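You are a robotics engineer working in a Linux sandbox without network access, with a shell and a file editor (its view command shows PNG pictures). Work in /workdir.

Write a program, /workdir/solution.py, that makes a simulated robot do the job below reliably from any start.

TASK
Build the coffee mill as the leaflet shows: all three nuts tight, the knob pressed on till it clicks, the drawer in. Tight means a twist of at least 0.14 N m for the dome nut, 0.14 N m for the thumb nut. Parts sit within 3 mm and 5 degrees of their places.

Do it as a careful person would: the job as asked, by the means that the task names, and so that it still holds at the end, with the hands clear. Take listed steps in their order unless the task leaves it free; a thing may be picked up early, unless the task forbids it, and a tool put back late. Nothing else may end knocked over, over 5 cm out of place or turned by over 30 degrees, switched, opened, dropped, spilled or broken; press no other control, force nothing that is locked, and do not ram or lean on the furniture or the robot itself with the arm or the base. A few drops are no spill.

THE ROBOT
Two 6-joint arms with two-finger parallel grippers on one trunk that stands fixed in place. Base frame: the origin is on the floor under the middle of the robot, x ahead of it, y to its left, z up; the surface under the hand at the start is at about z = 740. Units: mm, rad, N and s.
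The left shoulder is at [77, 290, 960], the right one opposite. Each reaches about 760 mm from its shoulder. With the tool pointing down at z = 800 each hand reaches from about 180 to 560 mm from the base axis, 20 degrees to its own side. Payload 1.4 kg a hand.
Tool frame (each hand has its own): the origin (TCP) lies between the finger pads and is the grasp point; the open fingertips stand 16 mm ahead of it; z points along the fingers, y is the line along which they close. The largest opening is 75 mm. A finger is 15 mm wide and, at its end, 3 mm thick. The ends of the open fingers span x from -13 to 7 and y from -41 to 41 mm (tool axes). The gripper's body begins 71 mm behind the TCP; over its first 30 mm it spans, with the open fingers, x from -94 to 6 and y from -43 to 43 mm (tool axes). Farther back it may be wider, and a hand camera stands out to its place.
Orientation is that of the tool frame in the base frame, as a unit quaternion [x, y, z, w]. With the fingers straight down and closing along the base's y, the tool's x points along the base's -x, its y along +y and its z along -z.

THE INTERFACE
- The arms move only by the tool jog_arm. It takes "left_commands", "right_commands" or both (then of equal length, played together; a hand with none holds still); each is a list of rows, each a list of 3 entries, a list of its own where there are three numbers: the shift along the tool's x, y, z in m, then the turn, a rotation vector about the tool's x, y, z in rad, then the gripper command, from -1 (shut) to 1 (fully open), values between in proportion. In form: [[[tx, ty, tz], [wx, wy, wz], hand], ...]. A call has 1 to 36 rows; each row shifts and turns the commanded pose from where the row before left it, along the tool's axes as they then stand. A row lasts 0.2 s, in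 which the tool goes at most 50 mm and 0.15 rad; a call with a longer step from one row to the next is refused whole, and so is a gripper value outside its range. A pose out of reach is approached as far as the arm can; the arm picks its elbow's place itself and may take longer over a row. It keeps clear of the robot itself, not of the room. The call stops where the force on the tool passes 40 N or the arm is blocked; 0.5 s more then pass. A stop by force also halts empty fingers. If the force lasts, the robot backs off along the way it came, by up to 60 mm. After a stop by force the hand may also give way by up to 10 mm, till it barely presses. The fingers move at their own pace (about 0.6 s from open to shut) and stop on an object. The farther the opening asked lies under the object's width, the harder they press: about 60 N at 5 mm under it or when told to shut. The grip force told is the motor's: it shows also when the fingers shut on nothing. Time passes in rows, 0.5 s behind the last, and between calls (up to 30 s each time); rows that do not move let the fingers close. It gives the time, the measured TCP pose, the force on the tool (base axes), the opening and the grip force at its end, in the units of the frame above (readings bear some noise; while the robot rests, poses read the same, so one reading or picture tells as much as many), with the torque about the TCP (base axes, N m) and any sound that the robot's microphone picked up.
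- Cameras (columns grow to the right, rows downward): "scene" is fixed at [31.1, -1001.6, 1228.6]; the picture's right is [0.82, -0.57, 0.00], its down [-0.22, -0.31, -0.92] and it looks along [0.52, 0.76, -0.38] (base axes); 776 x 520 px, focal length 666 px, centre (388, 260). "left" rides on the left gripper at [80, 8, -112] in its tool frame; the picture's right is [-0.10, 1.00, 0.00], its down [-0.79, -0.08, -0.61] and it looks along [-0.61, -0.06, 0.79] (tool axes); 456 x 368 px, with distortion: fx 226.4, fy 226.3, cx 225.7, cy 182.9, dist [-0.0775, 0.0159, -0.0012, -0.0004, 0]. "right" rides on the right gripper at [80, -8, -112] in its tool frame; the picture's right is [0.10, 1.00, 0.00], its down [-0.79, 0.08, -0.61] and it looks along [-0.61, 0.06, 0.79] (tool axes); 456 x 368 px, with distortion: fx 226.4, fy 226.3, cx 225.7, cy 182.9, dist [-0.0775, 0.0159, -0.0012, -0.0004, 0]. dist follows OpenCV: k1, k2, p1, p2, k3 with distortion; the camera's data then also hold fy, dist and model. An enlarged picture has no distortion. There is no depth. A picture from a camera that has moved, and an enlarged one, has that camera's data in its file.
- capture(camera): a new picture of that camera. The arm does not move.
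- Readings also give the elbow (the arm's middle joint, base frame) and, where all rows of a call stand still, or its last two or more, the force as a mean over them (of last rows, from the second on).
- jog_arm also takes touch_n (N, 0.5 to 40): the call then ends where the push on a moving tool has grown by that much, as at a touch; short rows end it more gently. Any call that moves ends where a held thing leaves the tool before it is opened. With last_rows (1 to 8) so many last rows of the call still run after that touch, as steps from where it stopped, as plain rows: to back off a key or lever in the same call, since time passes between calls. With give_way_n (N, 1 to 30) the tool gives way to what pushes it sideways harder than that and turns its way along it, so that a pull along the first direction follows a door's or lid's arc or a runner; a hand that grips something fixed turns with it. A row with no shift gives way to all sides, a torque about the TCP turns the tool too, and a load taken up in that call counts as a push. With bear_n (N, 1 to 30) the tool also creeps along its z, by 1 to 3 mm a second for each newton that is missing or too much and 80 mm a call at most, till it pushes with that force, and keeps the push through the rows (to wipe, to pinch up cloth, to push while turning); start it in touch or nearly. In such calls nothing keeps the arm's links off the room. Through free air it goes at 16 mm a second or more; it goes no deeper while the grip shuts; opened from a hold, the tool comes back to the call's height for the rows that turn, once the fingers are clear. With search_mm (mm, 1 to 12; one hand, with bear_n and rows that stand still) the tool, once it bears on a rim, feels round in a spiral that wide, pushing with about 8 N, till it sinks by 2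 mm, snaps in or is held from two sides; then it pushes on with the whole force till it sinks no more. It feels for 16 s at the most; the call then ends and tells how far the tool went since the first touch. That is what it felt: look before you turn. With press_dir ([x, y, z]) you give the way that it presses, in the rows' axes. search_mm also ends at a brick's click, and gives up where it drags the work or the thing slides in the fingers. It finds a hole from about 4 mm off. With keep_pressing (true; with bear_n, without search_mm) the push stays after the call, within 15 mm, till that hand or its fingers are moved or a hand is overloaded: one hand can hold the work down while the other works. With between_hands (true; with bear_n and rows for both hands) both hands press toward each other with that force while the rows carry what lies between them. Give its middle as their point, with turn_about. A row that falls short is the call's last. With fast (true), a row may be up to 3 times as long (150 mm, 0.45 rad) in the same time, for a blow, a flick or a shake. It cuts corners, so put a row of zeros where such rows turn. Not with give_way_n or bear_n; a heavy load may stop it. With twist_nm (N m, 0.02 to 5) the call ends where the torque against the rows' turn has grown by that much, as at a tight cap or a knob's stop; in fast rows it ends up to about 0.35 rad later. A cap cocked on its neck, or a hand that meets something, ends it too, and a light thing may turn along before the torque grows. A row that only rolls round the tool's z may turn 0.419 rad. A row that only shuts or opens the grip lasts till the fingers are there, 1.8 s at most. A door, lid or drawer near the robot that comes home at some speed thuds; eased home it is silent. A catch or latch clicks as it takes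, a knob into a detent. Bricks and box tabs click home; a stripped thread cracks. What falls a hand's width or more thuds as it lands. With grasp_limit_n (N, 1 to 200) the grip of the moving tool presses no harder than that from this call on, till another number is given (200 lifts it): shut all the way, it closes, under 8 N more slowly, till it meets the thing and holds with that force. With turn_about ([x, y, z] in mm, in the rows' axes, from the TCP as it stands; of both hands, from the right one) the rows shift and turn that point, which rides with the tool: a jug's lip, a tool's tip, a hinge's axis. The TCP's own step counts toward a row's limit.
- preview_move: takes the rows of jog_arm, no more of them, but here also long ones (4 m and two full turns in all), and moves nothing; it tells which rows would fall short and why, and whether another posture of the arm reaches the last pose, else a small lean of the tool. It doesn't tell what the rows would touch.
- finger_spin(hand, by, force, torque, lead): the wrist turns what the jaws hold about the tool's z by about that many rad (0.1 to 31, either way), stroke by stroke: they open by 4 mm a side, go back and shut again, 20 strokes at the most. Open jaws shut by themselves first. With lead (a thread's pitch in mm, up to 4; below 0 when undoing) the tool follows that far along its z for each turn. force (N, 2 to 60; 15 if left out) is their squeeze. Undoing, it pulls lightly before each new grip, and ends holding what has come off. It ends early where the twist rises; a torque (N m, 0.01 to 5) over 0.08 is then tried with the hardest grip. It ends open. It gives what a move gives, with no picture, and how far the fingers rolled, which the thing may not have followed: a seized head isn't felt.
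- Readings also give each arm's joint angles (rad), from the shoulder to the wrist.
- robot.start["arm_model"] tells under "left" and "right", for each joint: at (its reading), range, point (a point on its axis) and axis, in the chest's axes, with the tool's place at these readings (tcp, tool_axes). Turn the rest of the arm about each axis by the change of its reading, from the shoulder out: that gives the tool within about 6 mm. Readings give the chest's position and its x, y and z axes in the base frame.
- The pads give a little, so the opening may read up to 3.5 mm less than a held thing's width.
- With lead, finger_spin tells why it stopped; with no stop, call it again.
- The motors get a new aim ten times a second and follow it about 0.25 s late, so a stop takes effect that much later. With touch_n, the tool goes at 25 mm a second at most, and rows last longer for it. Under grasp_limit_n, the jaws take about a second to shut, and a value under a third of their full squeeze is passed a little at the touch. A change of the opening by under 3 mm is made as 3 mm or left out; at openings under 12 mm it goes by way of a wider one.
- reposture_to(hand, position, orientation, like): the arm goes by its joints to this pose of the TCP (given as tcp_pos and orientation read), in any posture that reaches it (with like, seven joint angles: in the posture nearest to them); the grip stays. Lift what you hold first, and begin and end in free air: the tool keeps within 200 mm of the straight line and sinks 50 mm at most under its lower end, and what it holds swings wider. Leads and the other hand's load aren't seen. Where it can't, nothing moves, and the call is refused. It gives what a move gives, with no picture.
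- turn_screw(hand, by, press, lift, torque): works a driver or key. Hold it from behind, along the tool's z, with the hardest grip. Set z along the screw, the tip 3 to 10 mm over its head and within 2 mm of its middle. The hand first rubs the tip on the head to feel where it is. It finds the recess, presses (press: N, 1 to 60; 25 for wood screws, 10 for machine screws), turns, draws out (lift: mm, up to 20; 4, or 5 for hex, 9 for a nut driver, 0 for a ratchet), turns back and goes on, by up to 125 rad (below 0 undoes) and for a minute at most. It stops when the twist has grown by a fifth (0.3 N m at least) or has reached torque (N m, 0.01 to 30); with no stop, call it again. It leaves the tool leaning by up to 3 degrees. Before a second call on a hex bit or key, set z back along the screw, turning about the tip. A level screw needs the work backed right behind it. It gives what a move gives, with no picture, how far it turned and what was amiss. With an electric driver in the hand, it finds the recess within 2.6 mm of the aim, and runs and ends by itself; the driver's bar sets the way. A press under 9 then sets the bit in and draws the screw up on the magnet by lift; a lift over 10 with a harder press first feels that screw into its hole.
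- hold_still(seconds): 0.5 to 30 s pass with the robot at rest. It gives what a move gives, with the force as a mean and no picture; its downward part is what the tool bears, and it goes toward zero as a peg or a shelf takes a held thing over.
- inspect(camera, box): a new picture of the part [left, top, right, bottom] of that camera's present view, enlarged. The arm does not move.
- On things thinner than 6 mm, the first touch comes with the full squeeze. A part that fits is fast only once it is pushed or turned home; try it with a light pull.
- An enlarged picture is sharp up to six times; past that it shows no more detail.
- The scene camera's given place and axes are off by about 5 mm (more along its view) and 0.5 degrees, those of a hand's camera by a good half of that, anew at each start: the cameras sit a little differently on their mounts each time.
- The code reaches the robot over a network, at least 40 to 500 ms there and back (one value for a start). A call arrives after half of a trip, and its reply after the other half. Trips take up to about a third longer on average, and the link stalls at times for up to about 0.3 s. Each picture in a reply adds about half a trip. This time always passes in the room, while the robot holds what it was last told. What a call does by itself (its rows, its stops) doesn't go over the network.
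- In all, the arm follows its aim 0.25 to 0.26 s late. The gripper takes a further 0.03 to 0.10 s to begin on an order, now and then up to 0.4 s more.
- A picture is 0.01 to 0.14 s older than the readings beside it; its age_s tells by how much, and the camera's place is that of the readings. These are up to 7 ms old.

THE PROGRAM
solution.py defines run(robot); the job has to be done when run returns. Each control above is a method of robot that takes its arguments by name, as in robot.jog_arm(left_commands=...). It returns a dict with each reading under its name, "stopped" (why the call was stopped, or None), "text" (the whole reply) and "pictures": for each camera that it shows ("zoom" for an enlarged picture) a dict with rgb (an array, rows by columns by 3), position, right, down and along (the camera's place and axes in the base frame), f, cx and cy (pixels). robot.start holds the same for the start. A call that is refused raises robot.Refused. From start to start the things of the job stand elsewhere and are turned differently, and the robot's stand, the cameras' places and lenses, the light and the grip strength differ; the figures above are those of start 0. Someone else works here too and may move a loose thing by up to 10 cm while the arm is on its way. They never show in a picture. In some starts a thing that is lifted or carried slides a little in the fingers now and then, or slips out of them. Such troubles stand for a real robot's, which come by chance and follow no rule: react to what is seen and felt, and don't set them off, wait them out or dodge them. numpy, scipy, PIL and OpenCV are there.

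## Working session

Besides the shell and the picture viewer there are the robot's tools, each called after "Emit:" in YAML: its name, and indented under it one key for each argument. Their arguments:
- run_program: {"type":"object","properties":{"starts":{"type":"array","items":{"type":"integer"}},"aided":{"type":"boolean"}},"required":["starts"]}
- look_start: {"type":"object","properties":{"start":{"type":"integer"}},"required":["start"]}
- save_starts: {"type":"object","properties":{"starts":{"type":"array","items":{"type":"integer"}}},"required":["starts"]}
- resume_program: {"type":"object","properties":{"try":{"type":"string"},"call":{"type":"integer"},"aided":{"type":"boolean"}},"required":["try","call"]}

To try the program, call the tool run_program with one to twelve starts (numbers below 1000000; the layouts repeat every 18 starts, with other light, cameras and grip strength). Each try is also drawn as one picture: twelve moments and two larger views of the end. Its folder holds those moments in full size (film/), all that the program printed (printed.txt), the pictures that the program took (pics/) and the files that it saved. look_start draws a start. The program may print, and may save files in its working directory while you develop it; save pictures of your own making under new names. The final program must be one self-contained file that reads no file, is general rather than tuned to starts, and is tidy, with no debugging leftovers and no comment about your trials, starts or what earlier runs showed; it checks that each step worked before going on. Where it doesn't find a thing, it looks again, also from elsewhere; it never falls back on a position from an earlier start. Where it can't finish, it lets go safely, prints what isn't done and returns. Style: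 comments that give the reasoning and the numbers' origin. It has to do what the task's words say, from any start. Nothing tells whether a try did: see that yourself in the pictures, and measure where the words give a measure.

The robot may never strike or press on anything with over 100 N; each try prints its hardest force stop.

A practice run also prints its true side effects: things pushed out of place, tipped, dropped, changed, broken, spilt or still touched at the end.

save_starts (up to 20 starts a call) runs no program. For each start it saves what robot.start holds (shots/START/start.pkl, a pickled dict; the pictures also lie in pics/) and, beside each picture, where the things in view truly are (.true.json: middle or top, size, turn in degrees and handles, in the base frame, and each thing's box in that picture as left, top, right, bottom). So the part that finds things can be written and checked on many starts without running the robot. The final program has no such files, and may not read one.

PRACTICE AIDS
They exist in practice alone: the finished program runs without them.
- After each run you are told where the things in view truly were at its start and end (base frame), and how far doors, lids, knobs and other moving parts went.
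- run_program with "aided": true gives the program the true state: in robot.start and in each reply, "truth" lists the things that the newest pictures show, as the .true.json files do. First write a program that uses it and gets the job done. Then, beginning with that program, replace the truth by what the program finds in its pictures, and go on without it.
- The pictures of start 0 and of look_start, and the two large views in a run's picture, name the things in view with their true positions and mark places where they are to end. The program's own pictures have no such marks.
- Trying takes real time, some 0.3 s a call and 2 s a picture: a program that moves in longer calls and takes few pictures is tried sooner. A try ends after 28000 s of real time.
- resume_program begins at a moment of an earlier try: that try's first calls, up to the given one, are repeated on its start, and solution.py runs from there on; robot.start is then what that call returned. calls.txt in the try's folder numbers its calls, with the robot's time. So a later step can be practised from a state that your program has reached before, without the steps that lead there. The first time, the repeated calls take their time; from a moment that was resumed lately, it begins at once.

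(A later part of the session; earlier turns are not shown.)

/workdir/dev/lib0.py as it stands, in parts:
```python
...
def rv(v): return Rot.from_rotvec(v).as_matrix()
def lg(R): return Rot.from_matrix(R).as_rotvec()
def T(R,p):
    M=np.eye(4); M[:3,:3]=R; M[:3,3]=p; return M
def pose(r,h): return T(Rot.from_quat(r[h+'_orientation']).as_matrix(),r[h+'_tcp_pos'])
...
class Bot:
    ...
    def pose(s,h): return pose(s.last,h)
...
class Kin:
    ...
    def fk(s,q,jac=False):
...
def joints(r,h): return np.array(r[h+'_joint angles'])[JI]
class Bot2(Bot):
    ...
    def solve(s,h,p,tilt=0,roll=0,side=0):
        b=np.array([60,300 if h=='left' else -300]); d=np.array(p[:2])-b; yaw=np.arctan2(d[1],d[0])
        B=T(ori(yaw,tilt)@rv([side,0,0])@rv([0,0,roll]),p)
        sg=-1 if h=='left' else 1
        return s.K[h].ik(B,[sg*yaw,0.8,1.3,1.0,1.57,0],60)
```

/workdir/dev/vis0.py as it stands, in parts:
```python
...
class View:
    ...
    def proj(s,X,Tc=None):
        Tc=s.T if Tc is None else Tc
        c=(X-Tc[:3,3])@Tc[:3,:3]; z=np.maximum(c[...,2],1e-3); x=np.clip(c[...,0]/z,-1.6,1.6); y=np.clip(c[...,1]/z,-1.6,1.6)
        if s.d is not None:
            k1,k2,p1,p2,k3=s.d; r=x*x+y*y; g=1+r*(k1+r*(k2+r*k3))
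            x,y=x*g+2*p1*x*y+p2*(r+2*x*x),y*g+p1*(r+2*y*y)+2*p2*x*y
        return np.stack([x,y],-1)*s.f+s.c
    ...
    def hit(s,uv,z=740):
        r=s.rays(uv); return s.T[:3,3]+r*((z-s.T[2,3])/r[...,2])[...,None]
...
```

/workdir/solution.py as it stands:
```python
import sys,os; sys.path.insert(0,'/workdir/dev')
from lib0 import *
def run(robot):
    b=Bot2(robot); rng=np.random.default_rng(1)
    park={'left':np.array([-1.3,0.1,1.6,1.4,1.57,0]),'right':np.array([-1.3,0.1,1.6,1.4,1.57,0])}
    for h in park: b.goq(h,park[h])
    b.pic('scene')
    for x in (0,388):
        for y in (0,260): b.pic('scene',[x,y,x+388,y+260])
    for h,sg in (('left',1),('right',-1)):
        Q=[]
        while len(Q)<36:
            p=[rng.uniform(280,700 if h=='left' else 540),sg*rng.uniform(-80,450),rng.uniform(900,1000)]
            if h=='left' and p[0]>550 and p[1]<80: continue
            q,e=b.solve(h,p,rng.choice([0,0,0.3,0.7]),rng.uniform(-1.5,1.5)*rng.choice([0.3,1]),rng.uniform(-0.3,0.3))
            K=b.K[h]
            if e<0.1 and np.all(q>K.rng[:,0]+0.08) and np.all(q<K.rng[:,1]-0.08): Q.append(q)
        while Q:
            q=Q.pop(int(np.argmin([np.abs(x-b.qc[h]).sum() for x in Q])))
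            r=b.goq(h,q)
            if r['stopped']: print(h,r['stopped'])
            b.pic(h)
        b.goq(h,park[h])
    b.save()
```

View /tmp/m1.png

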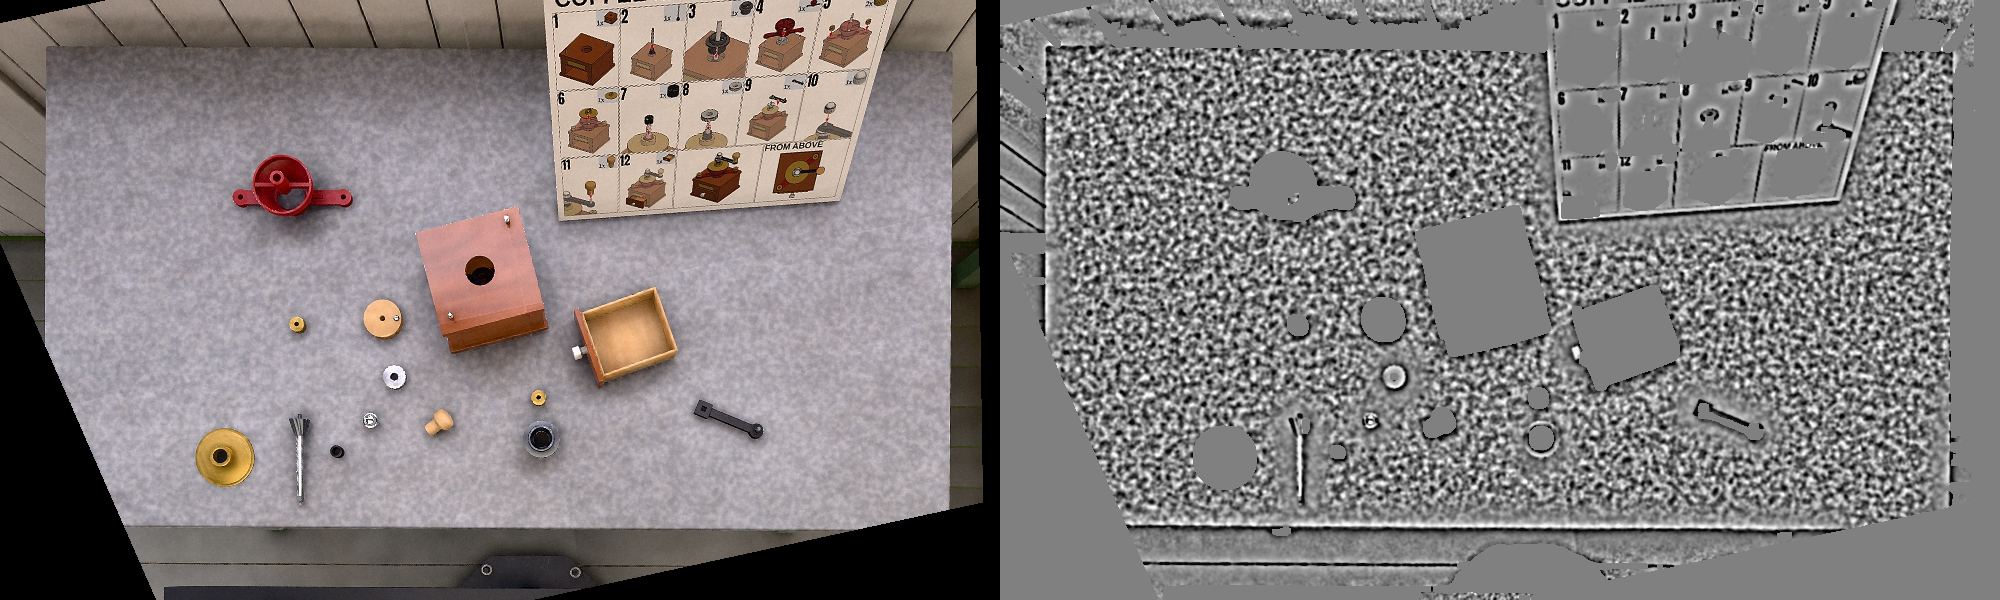

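```bash
cd /workdir; cat > /tmp/b.py <<'E'
import sys; sys.path.insert(0,'/workdir/dev')
from vis0 import *
from scipy.optimize import least_squares
np.set_printoptions(precision=2,suppress=True,linewidth=200)
for run in ('005_start16','005_start2'):
    st,out=pickle.load(open(f'/tmp/{run}.pkl','rb'))
    S=View(st['pictures']['scene']); S0=S.T.copy()
    def remap(P,x):
        S.T=S0; uv=S.proj(P); S.T=T(rv([x[0],x[1],0])@S0[:3,:3],S0[:3,3]); r=S.hit(uv); c=S.hit(uv0)
        return r-c+[450,0,740]
    uv0=S.proj(np.array([450.,0,740]))
    def cost(x):
        R=[]
        for h,q,tool,v,P,U,qc,r in out:
            PP=remap(P,x); 
            for it in range(3):
                mk=lambda y:T(rv(y[3:]/200)@v.T[:3,:3],v.T[:3,3]+y[:3])
                e=(v.proj(PP)-U).ravel(); w=1/np.sqrt(1+(e/0.3)**2)
                J=np.array([(v.proj(PP,mk(d*0.01))-U).ravel()-e for d in np.eye(6)]).T/0.01
                v.T=mk(np.linalg.lstsq(J*w[:,None],-e*w,rcond=None)[0])
            R.append((v.proj(PP)-U).ravel())
        return np.concatenate(R)
    r=least_squares(lambda x:cost(x/100),[0.1,0.1],loss='cauchy',f_scale=0.3,diff_step=0.1,max_nfev=5); e=cost(r.x/100)
    print(run,'scene tilt deg',np.degrees(r.x/100),'res',np.median(np.abs(e)))
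    pickle.dump((st,out),open(f'/tmp/{run}b.pkl','wb'))
E
python3 /tmp/b.py
cat > /tmp/c.py <<'E'
import sys; sys.path.insert(0,'/workdir/dev')
from vis0 import *
from scipy.optimize import least_squares
np.set_printoptions(precision=2,suppress=True,linewidth=200)
for run in ('005_start16','005_start2'):
  st,out=pickle.load(open(f'/tmp/{run}b.pkl','rb'))
  for h in ('left','right'):
    K=Kin(st,h); D=[o for o in out if o[0]==h and len(o[4])>60]
    for mode in (['off'],['off','grav'],['off','grav','back'],['off','grav','back','lin']):
        A=[];b=[]
        for _,q,tool,v,P,U,qc,r in D:
            F,J,ax,pt=K.fk(q,True); c=v.T0[:3,3]
            Jc=np.vstack([np.cross(ax,c-pt).T,ax.T])
            sk=lambda p:np.array([[0,-p[2],p[1]],[p[2],0,-p[0]],[-p[1],p[0],0]])
            R=tool[:3,:3]; Z=np.zeros((3,3))
            cols=[Jc*0.01,np.block([[R*2,Z],[Z,R*0.01]]),np.array([[5,0,0,0,0,0],[0,5,0,0,0,0],np.r_[np.cross([0,0,1],c-[450,0,740]),0,0,1]*0.01,np.r_[c-[450,0,740],0,0,0]*0.01]).T]
            # gravity torque
            ms=[(0.6,(pt[1]+pt[2])/2,1),(0.5,pt[2],1),(0.4,(pt[2]+pt[3])/2,2),(0.4,pt[3],2),(0.4,pt[4],3),(0.9,pt[5]+R[:,2]*30,5)]
            tau=np.array([sum(np.cross(p-pt[j],[0,0,-m*9.81e-3])@ax[j] for m,p,l in ms if l>=j) for j in range(6)])
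            if 'grav' in mode: cols.append(Jc*tau*0.01)
            if 'back' in mode: cols.append(Jc*np.sign(qc-q)*0.01)
            if 'lin' in mode: cols.append(Jc*(q-[0,0.5,1.5,1,1.57,0])*0.01)
            W=np.array([1,1,1,150,150,150])
            A.append(np.hstack(cols)*W[:,None]); b.append(np.r_[v.T[:3,3]-c,lg(v.T[:3,:3]@v.T0[:3,:3].T)]*W)
        A=np.vstack(A); b=np.concatenate(b); x=np.linalg.solve(A.T@A+0.1*np.eye(A.shape[1]),A.T@b); e=(b-A@x).reshape(-1,6)
        print(run,h,mode,len(D),'rms mm',e[:,:3].std(0),'deg',np.degrees(e[:,3:].std(0)/150))
        if len(mode)>=4: print('   off',x[:6],'cam',x[6:12],'map',x[12:16],'\n   ',x[16:].reshape(-1,6).tolist().__repr__() if 0 else x[16:])
E
python3 /tmp/c.py
```

```text
005_start16 scene tilt deg [-0.13  0.1 ] res 0.057120522620394354
005_start2 scene tilt deg [0.   0.21] res 0.05609865786725976
005_start16 left ['off'] 36 rms mm [0.58 0.8  1.07] deg [0.45 0.21 0.22]
005_start16 left ['off', 'grav'] 36 rms mm [0.55 0.8  1.09] deg [0.45 0.15 0.22]
005_start16 left ['off', 'grav', 'back'] 36 rms mm [0.5  0.61 0.94] deg [0.43 0.12 0.2 ]
005_start16 left ['off', 'grav', 'back', 'lin'] 36 rms mm [0.49 0.57 0.95] deg [0.42 0.11 0.2 ]
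   off [ 0.29 -0.84  1.46 -1.06 -0.62 -2.8 ] cam [-0.82  1.96  1.17  0.51 -0.24  1.16] map [ 0.38 -0.97  0.23  0.11] 
    [ 0.    0.09 -0.16  0.77  0.75 -0.02 -0.17 -0.18 -0.15 -0.14 -0.11 -0.15  0.39 -0.15  0.29  0.28  0.66  0.22]
005_start16 right ['off'] 36 rms mm [0.44 0.74 0.67] deg [0.37 0.19 0.21]
005_start16 right ['off', 'grav'] 36 rms mm [0.42 0.74 0.65] deg [0.35 0.15 0.2 ]
005_start16 right ['off', 'grav', 'back'] 36 rms mm [0.38 0.45 0.61] deg [0.35 0.12 0.13]
005_start16 right ['off', 'grav', 'back', 'lin'] 36 rms mm [0.38 0.46 0.58] deg [0.34 0.11 0.11]
   off [-0.46 -0.51 -1.19  1.77  1.18  0.01] cam [-0.56  0.11  2.25  0.61  0.43 -0.14] map [ 0.77 -0.44  0.34 -0.25] 
    [ 0.    0.07  0.3   1.17  0.01  0.   -0.24 -0.06  0.02 -0.08 -0.06 -0.18  0.13 -0.17  0.07  0.82 -0.29  0.26]
005_start2 left ['off'] 36 rms mm [0.54 0.87 1.05] deg [0.45 0.21 0.24]
005_start2 left ['off', 'grav'] 36 rms mm [0.51 0.88 1.07] deg [0.44 0.15 0.24]
005_start2 left ['off', 'grav', 'back'] 36 rms mm [0.49 0.66 0.97] deg [0.44 0.13 0.2 ]
005_start2 left ['off', 'grav', 'back', 'lin'] 36 rms mm [0.47 0.64 0.98] deg [0.43 0.13 0.21]
   off [-0.5  -1.02  1.58 -1.91 -2.08 -3.56] cam [ 0.15  2.4  -1.05  0.27  0.35  2.19] map [ 0.68  0.65 -0.42  0.15] 
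    [ 0.    0.1  -0.16  0.74  0.7   0.04 -0.18 -0.17 -0.09 -0.09 -0.14 -0.07  0.29 -0.23  0.19  0.24  0.47  0.14]
005_start2 right ['off'] 36 rms mm [0.42 0.64 0.69] deg [0.34 0.17 0.19]
005_start2 right ['off', 'grav'] 36 rms mm [0.41 0.62 0.64] deg [0.33 0.13 0.18]
005_start2 right ['off', 'grav', 'back'] 36 rms mm [0.33 0.43 0.65] deg [0.32 0.12 0.14]
005_start2 right ['off', 'grav', 'back', 'lin'] 36 rms mm [0.31 0.44 0.65] deg [0.31 0.12 0.13]
   off [-0.31 -1.69 -1.39 -3.   -1.05  0.53] cam [-3.12  0.32  0.75 -0.09  0.77  0.65] map [-0.1   0.28 -0.59 -0.11] 
    [ 0.    0.19  0.29  0.17  0.29 -0.   -0.19 -0.02 -0.   -0.09 -0.02 -0.17  0.03 -0.65  0.05 -0.11 -0.17  0.28]
```

```bash
cd /workdir; cat > /tmp/c.py <<'E'
import sys; sys.path.insert(0,'/workdir/dev')
from vis0 import *
np.set_printoptions(precision=2,suppress=True,linewidth=200)
img=np.full((4*200,6*250,3),255,np.uint8);row=0
for run in ('005_start16','005_start2'):
  st,out=pickle.load(open(f'/tmp/{run}b.pkl','rb'))
  for h in ('left','right'):
    K=Kin(st,h); D=[o for o in out if o[0]==h and len(o[4])>60]
    for mode in (['off','grav','back','gb'],):
        A=[];b=[];Js=[];taus=[];dirs=[]
        for _,q,tool,v,P,U,qc,r in D:
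            F,J,ax,pt=K.fk(q,True); c=v.T0[:3,3]
            Jc=np.vstack([np.cross(ax,c-pt).T,ax.T])
            R=tool[:3,:3]; Z=np.zeros((3,3))
            cols=[Jc*0.01,np.block([[R*2,Z],[Z,R*0.01]]),np.array([[5,0,0,0,0,0],[0,5,0,0,0,0],np.r_[np.cross([0,0,1],c-[450,0,740]),0,0,1]*0.01,np.r_[c-[450,0,740],0,0,0]*0.01]).T]
            ms=[(0.6,(pt[1]+pt[2])/2,1),(0.5,pt[2],1),(0.4,(pt[2]+pt[3])/2,2),(0.4,pt[3],2),(0.4,pt[4],3),(0.9,pt[5]+R[:,2]*30,5)]
            tau=np.array([sum(np.cross(p-pt[j],[0,0,-m*9.81e-3])@ax[j] for m,p,l in ms if l>=j) for j in range(6)])
            cols.append(Jc*tau*0.01)
            cols.append(Jc*np.sign(qc-q)*0.01)
            cols.append((Jc*np.tanh(tau/0.05)*0.01)[:,3:5])
            W=np.array([1,1,1,150,150,150]);Js.append(Jc*W[:,None]);taus.append(tau);dirs.append(qc-q)
            A.append(np.hstack(cols)*W[:,None]); b.append(np.r_[v.T[:3,3]-c,lg(v.T[:3,:3]@v.T0[:3,:3].T)]*W)
        A=np.vstack(A); b=np.concatenate(b); x=np.linalg.solve(A.T@A+0.1*np.eye(A.shape[1]),A.T@b); e=(b-A@x).reshape(-1,6)
        print(run,h,mode,len(D),'rms mm',e[:,:3].std(0),'deg',np.degrees(e[:,3:].std(0)/150))
        print('   off',x[:6],'cam',x[6:12],'map',x[12:16],'\n   ',x[16:])
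        x[16:]=0; e=(b-A@x).reshape(-1,6); dq=np.array([np.linalg.solve(J,r) for J,r in zip(Js,e)]); taus=np.array(taus); dirs=np.array(dirs)
        print('   lag',np.abs(dirs).mean(0)*1000, 'pos',[int(1000*np.median(d[d>0])) for d in dirs.T],'neg',[int(1000*np.median(d[d<0])) for d in dirs.T])
        for j in range(6):
            t=taus[:,j] if j in (1,2,3,4) else dirs[:,j]; t=t/np.abs(t).max()
            cv2.rectangle(img,(j*250,row*200),(j*250+250,row*200+200),(0,0,0)); cv2.line(img,(j*250+125,row*200),(j*250+125,row*200+200),(200,200,200))
            for a,y,d in zip(t,dq[:,j]-dq[:,j].mean(),dirs[:,j]): cv2.circle(img,(int(j*250+125+120*a),int(row*200+100-y*5000)),3,(0,0,255) if d>0 else (255,0,0),-1)
    row+=1
cv2.imwrite('/tmp/m0.png',img)
E
python3 /tmp/c.py
```

```text
005_start16 left ['off', 'grav', 'back', 'gb'] 36 rms mm [0.5  0.61 0.94] deg [0.43 0.12 0.2 ]
   off [ 0.41 -0.09  1.16 -0.85 -0.56 -2.76] cam [-0.88  1.99  1.17  0.55 -0.3   1.18] map [ 0.36 -1.08  0.21  0.37] 
    [ 0.    0.01 -0.07  0.56 -0.32 -0.02 -0.18 -0.18 -0.15 -0.12 -0.13 -0.16 -0.36  0.02]
   lag [ 3.9  19.11 16.25 13.42 14.   14.46] pos [3, 16, 17, 17, 13, 14] neg [-3, -23, -18, -9, -16, -13]
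005_start16 right ['off', 'grav', 'back', 'gb'] 36 rms mm [0.4  0.46 0.6 ] deg [0.34 0.12 0.14]
   off [-0.43 -0.02 -1.52  1.08  1.19 -0.03] cam [-0.47  0.15  2.25  0.6   0.45 -0.1 ] map [ 0.72 -0.44  0.35 -0.24] 
    [ 0.    0.03  0.33  0.45  2.13  0.01 -0.24 -0.07  0.01 -0.04 -0.06 -0.14  1.04 -0.22]
   lag [ 6.1  18.88 16.93 14.98 14.34 16.5 ] pos [6, 18, 13, 14, 14, 16] neg [-5, -20, -20, -16, -13, -17]
005_start2 left ['off', 'grav', 'back', 'gb'] 36 rms mm [0.5  0.66 0.97] deg [0.44 0.13 0.2 ]
   off [-0.41 -0.33  1.24 -1.25 -2.03 -3.55] cam [ 0.11  2.41 -1.03  0.3   0.31  2.19] map [ 0.66  0.57 -0.43  0.33] 
    [ 0.    0.03 -0.08  0.55 -0.32  0.04 -0.19 -0.17 -0.09 -0.09 -0.15 -0.07 -0.72  0.06]
   lag [ 5.2  19.66 16.98 16.4  14.95 10.55] pos [3, 14, 17, 17, 16, 9] neg [-4, -24, -14, -12, -15, -10]
005_start2 right ['off', 'grav', 'back', 'gb'] 36 rms mm [0.33 0.43 0.64] deg [0.32 0.12 0.14]
   off [-0.3  -0.75 -1.47 -3.54 -1.06  0.54] cam [-3.03  0.33  0.73 -0.07  0.76  0.66] map [-0.06  0.32 -0.58 -0.04] 
    [ 0.    0.08  0.31  0.28  1.86 -0.   -0.19 -0.02 -0.01 -0.09 -0.02 -0.13  0.43 -0.18]
   lag [ 5.47 19.18 16.71 13.75 12.31 12.55] pos [4, 16, 17, 6, 13, 12] neg [-4, -20, -16, -19, -12, -13]
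```

View /tmp/m0.png

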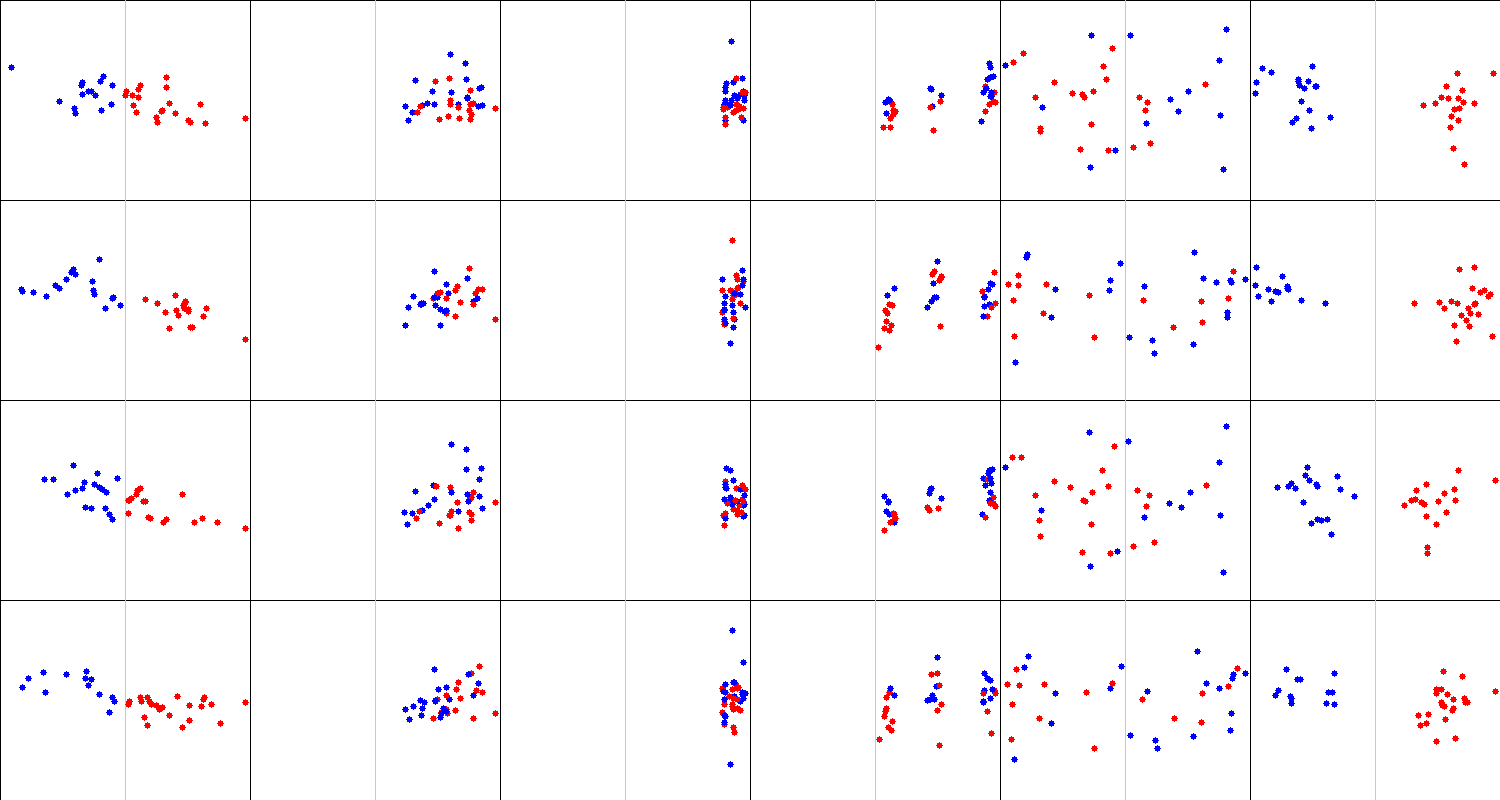

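```bash
cd /workdir; cat > /tmp/c.py <<'E'
import sys; sys.path.insert(0,'/workdir/dev')
from vis0 import *
np.set_printoptions(precision=2,suppress=True,linewidth=200)
for run in ('005_start16','005_start2'):
  st,out=pickle.load(open(f'/tmp/{run}b.pkl','rb'))
  for h in ('left','right'):
    K=Kin(st,h); D=[o for o in out if o[0]==h and len(o[4])>60]
    for mode in (['geo'],['sin'],['cross'],['back','cross'],['back','cross','grav','geo']):
        A=[];b=[]
        for _,q,tool,v,P,U,qc,r in D:
            F,J,ax,pt=K.fk(q,True); c=v.T0[:3,3]
            Jc=np.vstack([np.cross(ax,c-pt).T,ax.T])
            R=tool[:3,:3]; Z=np.zeros((3,3))
            cols=[Jc*0.01,np.block([[R*2,Z],[Z,R*0.01]]),np.array([[5,0,0,0,0,0],[0,5,0,0,0,0],np.r_[np.cross([0,0,1],c-[450,0,740]),0,0,1]*0.01,np.r_[c-[450,0,740],0,0,0]*0.01]).T]
            ms=[(0.6,(pt[1]+pt[2])/2,1),(0.5,pt[2],1),(0.4,(pt[2]+pt[3])/2,2),(0.4,pt[3],2),(0.4,pt[4],3),(0.9,pt[5]+R[:,2]*30,5)]
            tau=np.array([sum(np.cross(p-pt[j],[0,0,-m*9.81e-3])@ax[j] for m,p,l in ms if l>=j) for j in range(6)])
            if 'grav' in mode: cols.append(Jc*tau*0.01)
            if 'back' in mode: cols.append(Jc*np.sign(qc-q)*0.01)
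            if 'sin' in mode: cols+= [Jc*f(k*q)*0.01 for f in (np.sin,np.cos) for k in (1,2)]
            if 'cross' in mode: cols+= [Jc*x*0.01 for x in q-[0,0.5,1.5,1,1.57,0]]
            if 'geo' in mode:
                Rl=np.eye(3)
                for j in range(6):
                    cols.append(np.vstack([np.cross(Rl.T,c-pt[j]).T,Rl])*0.005); cols.append(np.vstack([Rl,Z])*1)
                    Rl=Rl@rv(K.ax[j]*(q[j]-K.q0[j]))
            W=np.array([1,1,1,150,150,150])
            A.append(np.hstack(cols)*W[:,None]); b.append(np.r_[v.T[:3,3]-c,lg(v.T[:3,:3]@v.T0[:3,:3].T)]*W)
        A=np.vstack(A); b=np.concatenate(b); x=np.linalg.solve(A.T@A+0.05*np.eye(A.shape[1]),A.T@b); e=(b-A@x).reshape(-1,6)
        print(run,h,mode,len(D),'rms mm',e[:,:3].std(0),'deg',np.degrees(e[:,3:].std(0)/150))
        if run=='005_start16' and mode==['back','cross']: print(x[22:].reshape(6,6))
        if run=='005_start16' and mode==['geo']: print(x[16:].reshape(6,6))
E
python3 /tmp/c.py
```

```text
005_start16 left ['geo'] 36 rms mm [0.41 0.6  0.35] deg [0.14 0.19 0.18]
[[ 0.36 -4.48 -0.04  0.05 -0.12 -0.34]
 [ 0.23  1.26 -0.08  0.97  1.52 -0.34]
 [-0.25  0.1  -0.26  0.03  0.54  1.01]
 [-0.37 -0.54 -0.52 -0.71 -0.23 -0.3 ]
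 [-0.26 -0.44  0.84 -0.16  0.34 -0.27]
 [-0.08 -0.48 -1.25  0.41 -0.21 -0.33]]
005_start16 left ['sin'] 36 rms mm [0.52 0.62 1.01] deg [0.43 0.12 0.21]
005_start16 left ['cross'] 36 rms mm [0.46 0.54 0.56] deg [0.14 0.11 0.17]
005_start16 left ['back', 'cross'] 36 rms mm [0.39 0.46 0.44] deg [0.1  0.1  0.13]
[[ 0.79  1.17 -0.34  0.02  2.02 -0.27]
 [-0.62  0.12 -0.42 -0.47  0.34 -0.5 ]
 [-0.31 -0.07 -0.18 -0.63  0.28  0.06]
 [ 0.02  0.11 -0.29 -0.65  0.08  0.81]
 [-0.    0.03  0.02  0.12 -0.85  0.22]
 [ 0.07  0.01 -0.11  0.02  0.1   0.14]]
005_start16 left ['back', 'cross', 'grav', 'geo'] 36 rms mm [0.28 0.32 0.17] deg [0.04 0.04 0.1 ]
005_start16 right ['geo'] 36 rms mm [0.37 0.69 0.46] deg [0.17 0.19 0.19]
[[-0.09 -3.07 -0.15  0.17 -0.08 -1.53]
 [-1.37 -0.76 -0.09 -0.41 -1.28 -1.53]
 [ 0.31  0.53 -0.08  0.74 -0.06  0.49]
 [ 0.15  1.47 -0.09  0.89  0.09  0.69]
 [-0.92  0.34 -0.12  0.67 -0.14 -0.68]
 [-0.45 -0.11  0.09  0.22  0.28 -0.58]]
005_start16 right ['sin'] 36 rms mm [0.44 0.73 0.67] deg [0.34 0.15 0.19]
005_start16 right ['cross'] 36 rms mm [0.41 0.7  0.4 ] deg [0.1  0.12 0.19]
005_start16 right ['back', 'cross'] 36 rms mm [0.34 0.46 0.37] deg [0.08 0.09 0.13]
[[ 0.26  0.43 -0.05  0.    1.51 -0.49]
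 [-1.11  0.93 -1.05 -0.42 -0.37  0.13]
 [-0.62  0.44 -0.47 -1.22 -0.32  0.3 ]
 [-0.05 -0.15 -0.17 -1.05 -0.24  0.32]
 [-0.06  0.28 -0.13  0.14 -1.14  0.65]
 [ 0.13 -0.12  0.13  0.04 -0.06  0.2 ]]
005_start16 right ['back', 'cross', 'grav', 'geo'] 36 rms mm [0.22 0.34 0.19] deg [0.04 0.06 0.08]
005_start2 left ['geo'] 36 rms mm [0.38 0.69 0.35] deg [0.16 0.19 0.17]
005_start2 left ['sin'] 36 rms mm [0.48 0.77 0.99] deg [0.43 0.13 0.24]
005_start2 left ['cross'] 36 rms mm [0.44 0.64 0.53] deg [0.14 0.11 0.18]
005_start2 left ['back', 'cross'] 36 rms mm [0.31 0.47 0.42] deg [0.11 0.1  0.12]
005_start2 left ['back', 'cross', 'grav', 'geo'] 36 rms mm [0.2  0.36 0.15] deg [0.05 0.05 0.09]
005_start2 right ['geo'] 36 rms mm [0.32 0.57 0.3 ] deg [0.15 0.15 0.16]
005_start2 right ['sin'] 36 rms mm [0.4  0.62 0.69] deg [0.31 0.13 0.18]
005_start2 right ['cross'] 36 rms mm [0.36 0.59 0.36] deg [0.09 0.09 0.17]
005_start2 right ['back', 'cross'] 36 rms mm [0.26 0.41 0.36] deg [0.07 0.07 0.13]
005_start2 right ['back', 'cross', 'grav', 'geo'] 36 rms mm [0.2  0.34 0.16] deg [0.04 0.05 0.08]
```

```bash
cd /workdir; for r in 005_start16 005_start2 004_start0; do stat -c '%y %n' runs/$r/solution.py runs/$r/pics/000_scene.png runs/$r/log.pkl runs/$r/film.png | cut -c12-19,36-; done; stat -c '%y %n' runs/005_start16/pics/0{10,12,14,16,18}_left.png | cut -c12-23,36-; python3 - <<'E'
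import pickle,sys
sys.path.insert(0,'dev')
st,log=pickle.load(open('runs/005_start16/log.pkl','rb'))
import collections
for e in log:
    if e[0]=='jog':
        x=[l for l in e[4]['text'].split('\n') if ':' not in l[:22] or l.split(':')[0] not in st]
        if x: print(len(e[2]),x)
E
```

```text
09:28:55 runs/005_start16/solution.py
00:00:00 runs/005_start16/pics/000_scene.png
09:33:25 runs/005_start16/log.pkl
00:00:00 runs/005_start16/film.png
09:28:58 runs/005_start2/solution.py
00:00:00 runs/005_start2/pics/000_scene.png
09:33:48 runs/005_start2/log.pkl
00:00:00 runs/005_start2/film.png
09:25:01 runs/004_start0/solution.py
00:00:00 runs/004_start0/pics/000_scene.png
09:26:24 runs/004_start0/log.pkl
00:00:00 runs/004_start0/film.png
00:00:00.000 runs/005_start16/pics/010_left.png
12 ['left_mean force: [-0.56, -2.42, -1.65]', 'right_mean force: [-0.12, 0.31, -0.12]', "left joints allow a turn about the tool's z of: [2.094, -2.094]"]
21 ['left_mean force: [-0.39, -1.79, -1.18]', 'right_mean force: [0.67, -2.5, 1.52]', "right joints allow a turn about the tool's z of: [2.094, -2.094]"]
14 ['left_mean force: [-3.39, -0.82, -0.66]', 'right_mean force: [0.89, -1.92, 0.97]', "left joints allow a turn about the tool's z of: [2.443, -1.745]"]
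6 ['left_mean force: [-0.33, -0.19, -1.51]', 'right_mean force: [0.7, -2.22, 1.52]', "left joints allow a turn about the tool's z of: [2.269, -1.92]"]
5 ['left_mean force: [0.68, -0.4, 0.65]', 'right_mean force: [0.86, -1.47, 1.09]', "left joints allow a turn about the tool's z of: [2.269, -1.92]"]
5 ['left_mean force: [1.42, -0.48, 0.57]', 'right_mean force: [1.04, -1.43, 0.68]', "left joints allow a turn about the tool's z of: [1.92, -2.443]"]
7 ['left_mean force: [0.69, 0.26, 1.1]', 'right_mean force: [0.64, -1.47, 0.75]', "left joints allow a turn about the tool's z of: [1.745, -2.618]"]
8 ['left_mean force: [-3.03, 0.06, -0.84]', 'right_mean force: [0.73, -1.19, 0.82]', "left joints allow a turn about the tool's z of: [1.571, -2.443]"]
8 ['left_mean force: [-3.63, 1.71, -0.76]', 'right_mean force: [0.71, -1.35, 0.75]', "left joints allow a turn about the tool's z of: [1.571, -2.443]"]
8 ['left_mean force: [-3.68, 1.44, -1.08]', 'right_mean force: [0.71, -1.52, 0.45]', "left joints allow a turn about the tool's z of: [1.745, -2.443]"]
7 ['left_mean force: [-3.3, 1.4, -0.88]', 'right_mean force: [0.49, -1.09, 0.7]', "left joints allow a turn about the tool's z of: [2.443, -1.745]"]
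6 ['left_mean force: [-2.28, 1.23, -1.59]', 'right_mean force: [0.87, -1.09, 0.47]', "left joints allow a turn about the tool's z of: [2.094, -2.094]"]
8 ['left_mean force: [-0.41, 0.42, -1.17]', 'right_mean force: [0.53, -1.3, 0.7]', "left joints allow a turn about the tool's z of: [2.094, -1.92]"]
9 ['left_mean force: [4.35, -0.6, 1.14]', 'right_mean force: [0.31, -1.19, 0.16]', "left joints allow a turn about the tool's z of: [2.094, -1.92]"]
6 ['left_mean force: [-4.63, 2.14, -1.1]', 'right_mean force: [0.37, -0.93, 0.57]', "left joints allow a turn about the tool's z of: [1.745, -2.269]"]
11 ['left_mean force: [2.6, -3.42, 0.99]', 'right_mean force: [0.81, -1.26, 0.37]', "left joints allow a turn about the tool's z of: [1.92, -2.269]"]
12 ['left_mean force: [1.83, 0.86, 0.39]', 'right_mean force: [0.76, -0.95, 0.28]', "left joints allow a turn about the tool's z of: [2.094, -2.094]"]
8 ['left_mean force: [2.9, 0.71, 0.36]', 'right_mean force: [0.7, -1.18, 0.74]', "left joints allow a turn about the tool's z of: [1.396, -2.793]"]
6 ['left_mean force: [3.51, -0.36, 0.96]', 'right_mean force: [0.57, -0.67, 0.19]', "left joints allow a turn about the tool's z of: [1.047, -3.142]"]
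11 ['left_mean force: [0.93, -2.39, 0.42]', 'right_mean force: [0.68, -1.06, 0.31]', "left joints allow a turn about the tool's z of: [0.873, -3.142]"]
8 ['left_mean force: [2.69, -1.79, -0.22]', 'right_mean force: [0.19, -0.82, 0.29]', "left joints allow a turn about the tool's z of: [1.222, -2.793]"]
8 ['left_mean force: [0.83, -2.18, 0.36]', 'right_mean force: [0.27, -0.97, -0.05]', "left joints allow a turn about the tool's z of: [1.745, -2.443]"]
9 ['left_mean force: [1.68, -1.17, -0.02]', 'right_mean force: [0.31, -1.08, 0.43]', "left joints allow a turn about the tool's z of: [1.92, -2.269]"]
6 ['left_mean force: [-1.21, 1.55, -0.5]', 'right_mean force: [0.47, -0.92, 0.46]', "left joints allow a turn about the tool's z of: [2.094, -2.269]"]
6 ['left_mean force: [-2.2, 1.57, -0.96]', 'right_mean force: [0.4, -0.6, 0.28]', "left joints allow a turn about the tool's z of: [2.094, -2.094]"]
8 ['left_mean force: [2.65, -0.98, 0.6]', 'right_mean force: [0.2, -0.97, 0.25]', "left joints allow a turn about the tool's z of: [2.269, -1.745]"]
6 ['left_mean force: [1.79, -0.37, 0.69]', 'right_mean force: [0.4, -0.7, 0.05]', "left joints allow a turn about the tool's z of: [2.094, -2.094]"]
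6 ['left_mean force: [2.31, -0.4, 0.69]', 'right_mean force: [0.54, -0.93, 0.21]', "left joints allow a turn about the tool's z of: [2.094, -2.094]"]
6 ['left_mean force: [-1.56, -0.64, -1.56]', 'right_mean force: [0.26, -1.0, 0.28]', "left joints allow a turn about the tool's z of: [2.094, -2.269]"]
7 ['left_mean force: [-2.3, -0.39, -0.36]', 'right_mean force: [0.27, -0.81, 0.17]', "left joints allow a turn about the tool's z of: [2.618, -1.396]"]
9 ['left_mean force: [2.3, -0.43, 0.36]', 'right_mean force: [0.15, -0.51, 0.01]', "left joints allow a turn about the tool's z of: [2.967, -1.222]"]
6 ['left_mean force: [1.28, -0.74, 0.79]', 'right_mean force: [0.38, -0.71, 0.03]', "left joints allow a turn about the tool's z of: [2.967, -1.396]"]
4 ['left_mean force: [-1.33, 0.62, -0.56]', 'right_mean force: [0.23, -1.09, 0.39]', "left joints allow a turn about the tool's z of: [2.793, -1.396]"]
8 ['left_mean force: [1.55, 0.35, 1.12]', 'right_mean force: [0.29, -0.55, -0.14]', "left joints allow a turn about the tool's z of: [3.142, -1.047]"]
5 ['left_mean force: [1.57, 0.77, 0.57]', 'right_mean force: [0.49, -0.45, -0.13]', "left joints allow a turn about the tool's z of: [2.967, -1.396]"]
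10 ['left_mean force: [-2.06, 0.67, -1.14]', 'right_mean force: [0.22, -0.84, 0.21]', "left joints allow a turn about the tool's z of: [3.142, -1.047]"]
5 ['left_mean force: [-2.07, 1.36, -1.02]', 'right_mean force: [0.53, -0.55, 0.34]', "left joints allow a turn about the tool's z of: [3.316, -0.873]"]
10 ['left_mean force: [-3.1, 0.78, -0.81]', 'right_mean force: [0.21, -0.47, 0.24]', "left joints allow a turn about the tool's z of: [2.618, -1.571]"]
17 ['left_mean force: [0.92, 2.25, 0.83]', 'right_mean force: [0.0, -0.55, -0.06]', "left joints allow a turn about the tool's z of: [2.094, -2.094]"]
13 ['left_mean force: [0.55, 1.86, 0.72]', 'right_mean force: [0.34, -0.29, 0.97]', "right joints allow a turn about the tool's z of: [2.793, -1.571]"]
5 ['left_mean force: [0.58, 1.89, 0.75]', 'right_mean force: [0.95, -1.16, 0.92]', "right joints allow a turn about the tool's z of: [2.618, -1.571]"]
6 ['left_mean force: [0.49, 1.11, 0.63]', 'right_mean force: [2.37, -0.24, 0.34]', "right joints allow a turn about the tool's z of: [2.443, -1.745]"]
6 ['left_mean force: [0.7, 1.65, 0.59]', 'right_mean force: [1.9, 0.93, 0.14]', "right joints allow a turn about the tool's z of: [2.269, -1.92]"]
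6 ['left_mean force: [0.69, 1.65, 0.34]', 'right_mean force: [1.71, 1.26, 0.38]', "right joints allow a turn about the tool's z of: [2.094, -2.269]"]
7 ['left_mean force: [0.45, 1.53, 0.26]', 'right_mean force: [-0.43, 0.07, -1.58]', "right joints allow a turn about the tool's z of: [1.92, -2.443]"]
7 ['left_mean force: [0.44, 1.65, 0.37]', 'right_mean force: [-2.18, -0.31, -0.54]', "right joints allow a turn about the tool's z of: [2.269, -1.92]"]
7 ['left_mean force: [0.6, 1.09, 0.56]', 'right_mean force: [-2.89, -1.14, -1.13]', "right joints allow a turn about the tool's z of: [2.269, -1.92]"]
8 ['left_mean force: [0.56, 1.17, 0.47]', 'right_mean force: [1.85, 1.16, 0.35]', "right joints allow a turn about the tool's z of: [2.269, -1.92]"]
8 ['left_mean force: [0.55, 1.02, 0.19]', 'right_mean force: [2.94, 0.38, 0.47]', "right joints allow a turn about the tool's z of: [2.967, -1.222]"]
5 ['left_mean force: [0.35, 1.18, 0.19]', 'right_mean force: [-0.51, 0.25, -1.17]', "right joints allow a turn about the tool's z of: [2.618, -1.571]"]
5 ['left_mean force: [0.71, 1.41, 0.53]', 'right_mean force: [-1.53, -1.35, -0.55]', "right joints allow a turn about the tool's z of: [2.443, -1.745]"]
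6 ['left_mean force: [0.42, 1.28, 0.45]', 'right_mean force: [-2.16, -0.97, -0.76]', "right joints allow a turn about the tool's z of: [2.094, -2.269]"]
7 ['left_mean force: [0.37, 1.37, 0.13]', 'right_mean force: [-2.08, -2.35, -1.07]', "right joints allow a turn about the tool's z of: [2.269, -1.92]"]
7 ['left_mean force: [0.26, 0.73, 0.37]', 'right_mean force: [-1.03, -2.11, -0.59]', "right joints allow a turn about the tool's z of: [2.443, -1.745]"]
9 ['left_mean force: [0.5, 0.96, -0.04]', 'right_mean force: [0.23, 0.12, -1.32]', "right joints allow a turn about the tool's z of: [2.618, -1.571]"]
5 ['left_mean force: [0.45, 1.15, 0.33]', 'right_mean force: [-3.18, -2.43, -1.5]', "right joints allow a turn about the tool's z of: [2.269, -1.92]"]
5 ['left_mean force: [0.08, 1.08, 0.35]', 'right_mean force: [-3.51, -2.68, -1.87]', "right joints allow a turn about the tool's z of: [2.094, -1.92]"]
6 ['left_mean force: [0.47, 1.23, 0.53]', 'right_mean force: [-2.64, -2.49, -0.92]', "right joints allow a turn about the tool's z of: [1.92, -2.269]"]
7 ['left_mean force: [0.49, 0.9, 0.49]', 'right_mean force: [3.17, 1.55, 0.66]', "right joints allow a turn about the tool's z of: [1.571, -2.618]"]
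3 ['left_mean force: [0.76, 0.93, 0.53]', 'right_mean force: [3.27, 1.84, 0.51]', "right joints allow a turn about the tool's z of: [1.571, -2.443]"]
6 ['left_mean force: [0.39, 1.09, 0.62]', 'right_mean force: [2.2, 0.42, 0.19]', "right joints allow a turn about the tool's z of: [1.047, -3.142]"]
7 ['left_mean force: [0.32, 0.8, 0.42]', 'right_mean force: [-0.47, 0.14, -1.49]', "right joints allow a turn about the tool's z of: [1.047, -3.142]"]
6 ['left_mean force: [0.28, 0.8, 0.23]', 'right_mean force: [-2.48, 0.65, -0.98]', "right joints allow a turn about the tool's z of: [1.047, -3.142]"]
6 ['left_mean force: [0.6, 1.26, 0.5]', 'right_mean force: [-3.73, 0.39, -1.17]', "right joints allow a turn about the tool's z of: [1.047, -3.142]"]
10 ['left_mean force: [0.25, 1.04, 0.28]', 'right_mean force: [-4.18, 1.23, -1.7]', "right joints allow a turn about the tool's z of: [2.269, -1.92]"]
8 ['left_mean force: [0.23, 0.97, 0.25]', 'right_mean force: [1.36, -0.82, 0.0]', "right joints allow a turn about the tool's z of: [1.571, -2.618]"]
5 ['left_mean force: [0.54, 1.08, 0.3]', 'right_mean force: [2.46, -0.44, -0.09]', "right joints allow a turn about the tool's z of: [1.047, -3.142]"]
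7 ['left_mean force: [0.54, 1.08, 0.61]', 'right_mean force: [1.44, -0.93, 0.25]', "right joints allow a turn about the tool's z of: [0.873, -3.316]"]
6 ['left_mean force: [0.35, 0.73, 0.33]', 'right_mean force: [1.38, -1.09, 0.48]', "right joints allow a turn about the tool's z of: [0.698, -3.665]"]
12 ['left_mean force: [0.05, 0.5, 0.29]', 'right_mean force: [-2.55, 0.28, -0.52]', "right joints allow a turn about the tool's z of: [1.92, -2.269]"]
11 ['left_mean force: [0.45, 0.41, 0.16]', 'right_mean force: [-0.44, 0.0, -1.36]', "right joints allow a turn about the tool's z of: [2.094, -2.094]"]
8 ['left_mean force: [0.2, 0.78, -0.06]', 'right_mean force: [-0.62, -0.55, 0.2]', "right joints allow a turn about the tool's z of: [2.618, -1.571]"]
7 ['left_mean force: [0.36, 0.83, 0.47]', 'right_mean force: [1.21, 1.61, 0.52]', "right joints allow a turn about the tool's z of: [2.443, -1.745]"]
6 ['left_mean force: [0.47, 0.87, 0.26]', 'right_mean force: [-1.71, -2.15, -0.77]', "right joints allow a turn about the tool's z of: [1.92, -2.269]"]
16 ['left_mean force: [0.08, 0.93, 0.03]', 'right_mean force: [2.13, 0.15, 0.74]', "right joints allow a turn about the tool's z of: [3.316, -0.873]"]
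19 ['left_mean force: [0.04, 0.57, 0.07]', 'right_mean force: [-0.85, 2.34, -1.69]', "right joints allow a turn about the tool's z of: [2.094, -2.094]"]stat: cannot statx 'runs/005_start16/pics/012_left.png': No such file or directory
stat: cannot statx 'runs/005_start16/pics/014_left.png': No such file or directory
stat: cannot statx 'runs/005_start16/pics/016_left.png': No such file or directory
stat: cannot statx 'runs/005_start16/pics/018_left.png': No such file or directory
```

```bash
cd /workdir
cat > /tmp/a.py <<'E'
import sys; sys.path.insert(0,'/workdir/dev')
from lib0 import *
np.set_printoptions(precision=2,suppress=True,linewidth=200)
for run in ('005_start16','005_start2'):
  st,log=pickle.load(open(f'runs/{run}/log.pkl','rb'))
  for h in ('left','right'):
    K=Kin(st,h);X=[];Y=[];Q=[]
    for e in log:
        if e[0]=='jog' and e[1]==h and len(e)>5:
            r=e[4];q=joints(r,h);F,J,_,_=K.fk(q,True)
            tau=J.T@np.r_[np.array(r[h+'_mean force'])/1000,r[h+'_wrist_torque']]
            X.append(q-e[5]);Y.append(tau);Q.append(q)
    X=np.array(X);Y=np.array(Y);Q=np.array(Q)
    ks=[];rs=[];cs=[]
    for j in range(6):
        A=np.c_[X[:,j],np.ones(len(X))]; x=np.linalg.lstsq(A,Y[:,j],rcond=None)[0]; ks.append(x[0]);cs.append(x[1]); rs.append((Y[:,j]-A@x).std())
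    print(run,h,'kp',np.array(ks),'c',np.array(cs),'res',np.array(rs),'|tau|',np.abs(Y).mean(0))
    print('    band',np.array([(np.median(x[x>np.mean(x)])-np.median(x[x<np.mean(x)]))/2*1000 for x in X.T]),'sd',np.array([(np.std(x[x>np.mean(x)])+np.std(x[x<np.mean(x)]))/2*1000 for x in X.T]))
E
python3 /tmp/a.py
```

```text
005_start16 left kp [  9.64 -12.45  41.54   1.49   3.17   1.72] c [ 0.02  0.14 -0.12  0.   -0.   -0.01] res [0.18 0.27 0.46 0.63 0.06 0.06] |tau| [0.15 0.33 0.82 0.57 0.06 0.05]
    band [ 3.55 19.68 16.26 12.9  14.06 13.96] sd [2.83 6.64 7.   6.33 3.96 3.2 ]
005_start16 right kp [ 12.12  -9.77  38.81 -10.23   1.91   1.24] c [-0.03  0.17  0.02  0.08  0.02 -0.01] res [0.14 0.26 0.41 0.56 0.07 0.06] |tau| [0.14 0.3  0.76 0.52 0.07 0.05]
    band [ 6.29 19.1  16.7  15.59 14.24 17.09] sd [2.79 6.04 5.77 4.92 3.89 3.28]
005_start2 left kp [10.65 -8.7  27.06 -0.77  3.34  1.21] c [ 0.04  0.14  0.03  0.02 -0.01 -0.  ] res [0.14 0.24 0.53 0.57 0.06 0.05] |tau| [0.13 0.28 0.7  0.51 0.06 0.04]
    band [ 4.12 19.46 15.65 14.38 15.88  9.66] sd [ 3.8   8.79 10.49  9.52  4.61  3.97]
005_start2 right kp [  7.78 -10.42  36.43 -12.01   2.4    1.76] c [-0.    0.16  0.06  0.13  0.01  0.  ] res [0.15 0.24 0.42 0.56 0.07 0.05] |tau| [0.13 0.29 0.76 0.53 0.06 0.04]
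    band [ 4.78 18.48 17.71 13.28 12.85 12.86] sd [3.54 6.03 8.43 6.94 4.13 3.53]
```

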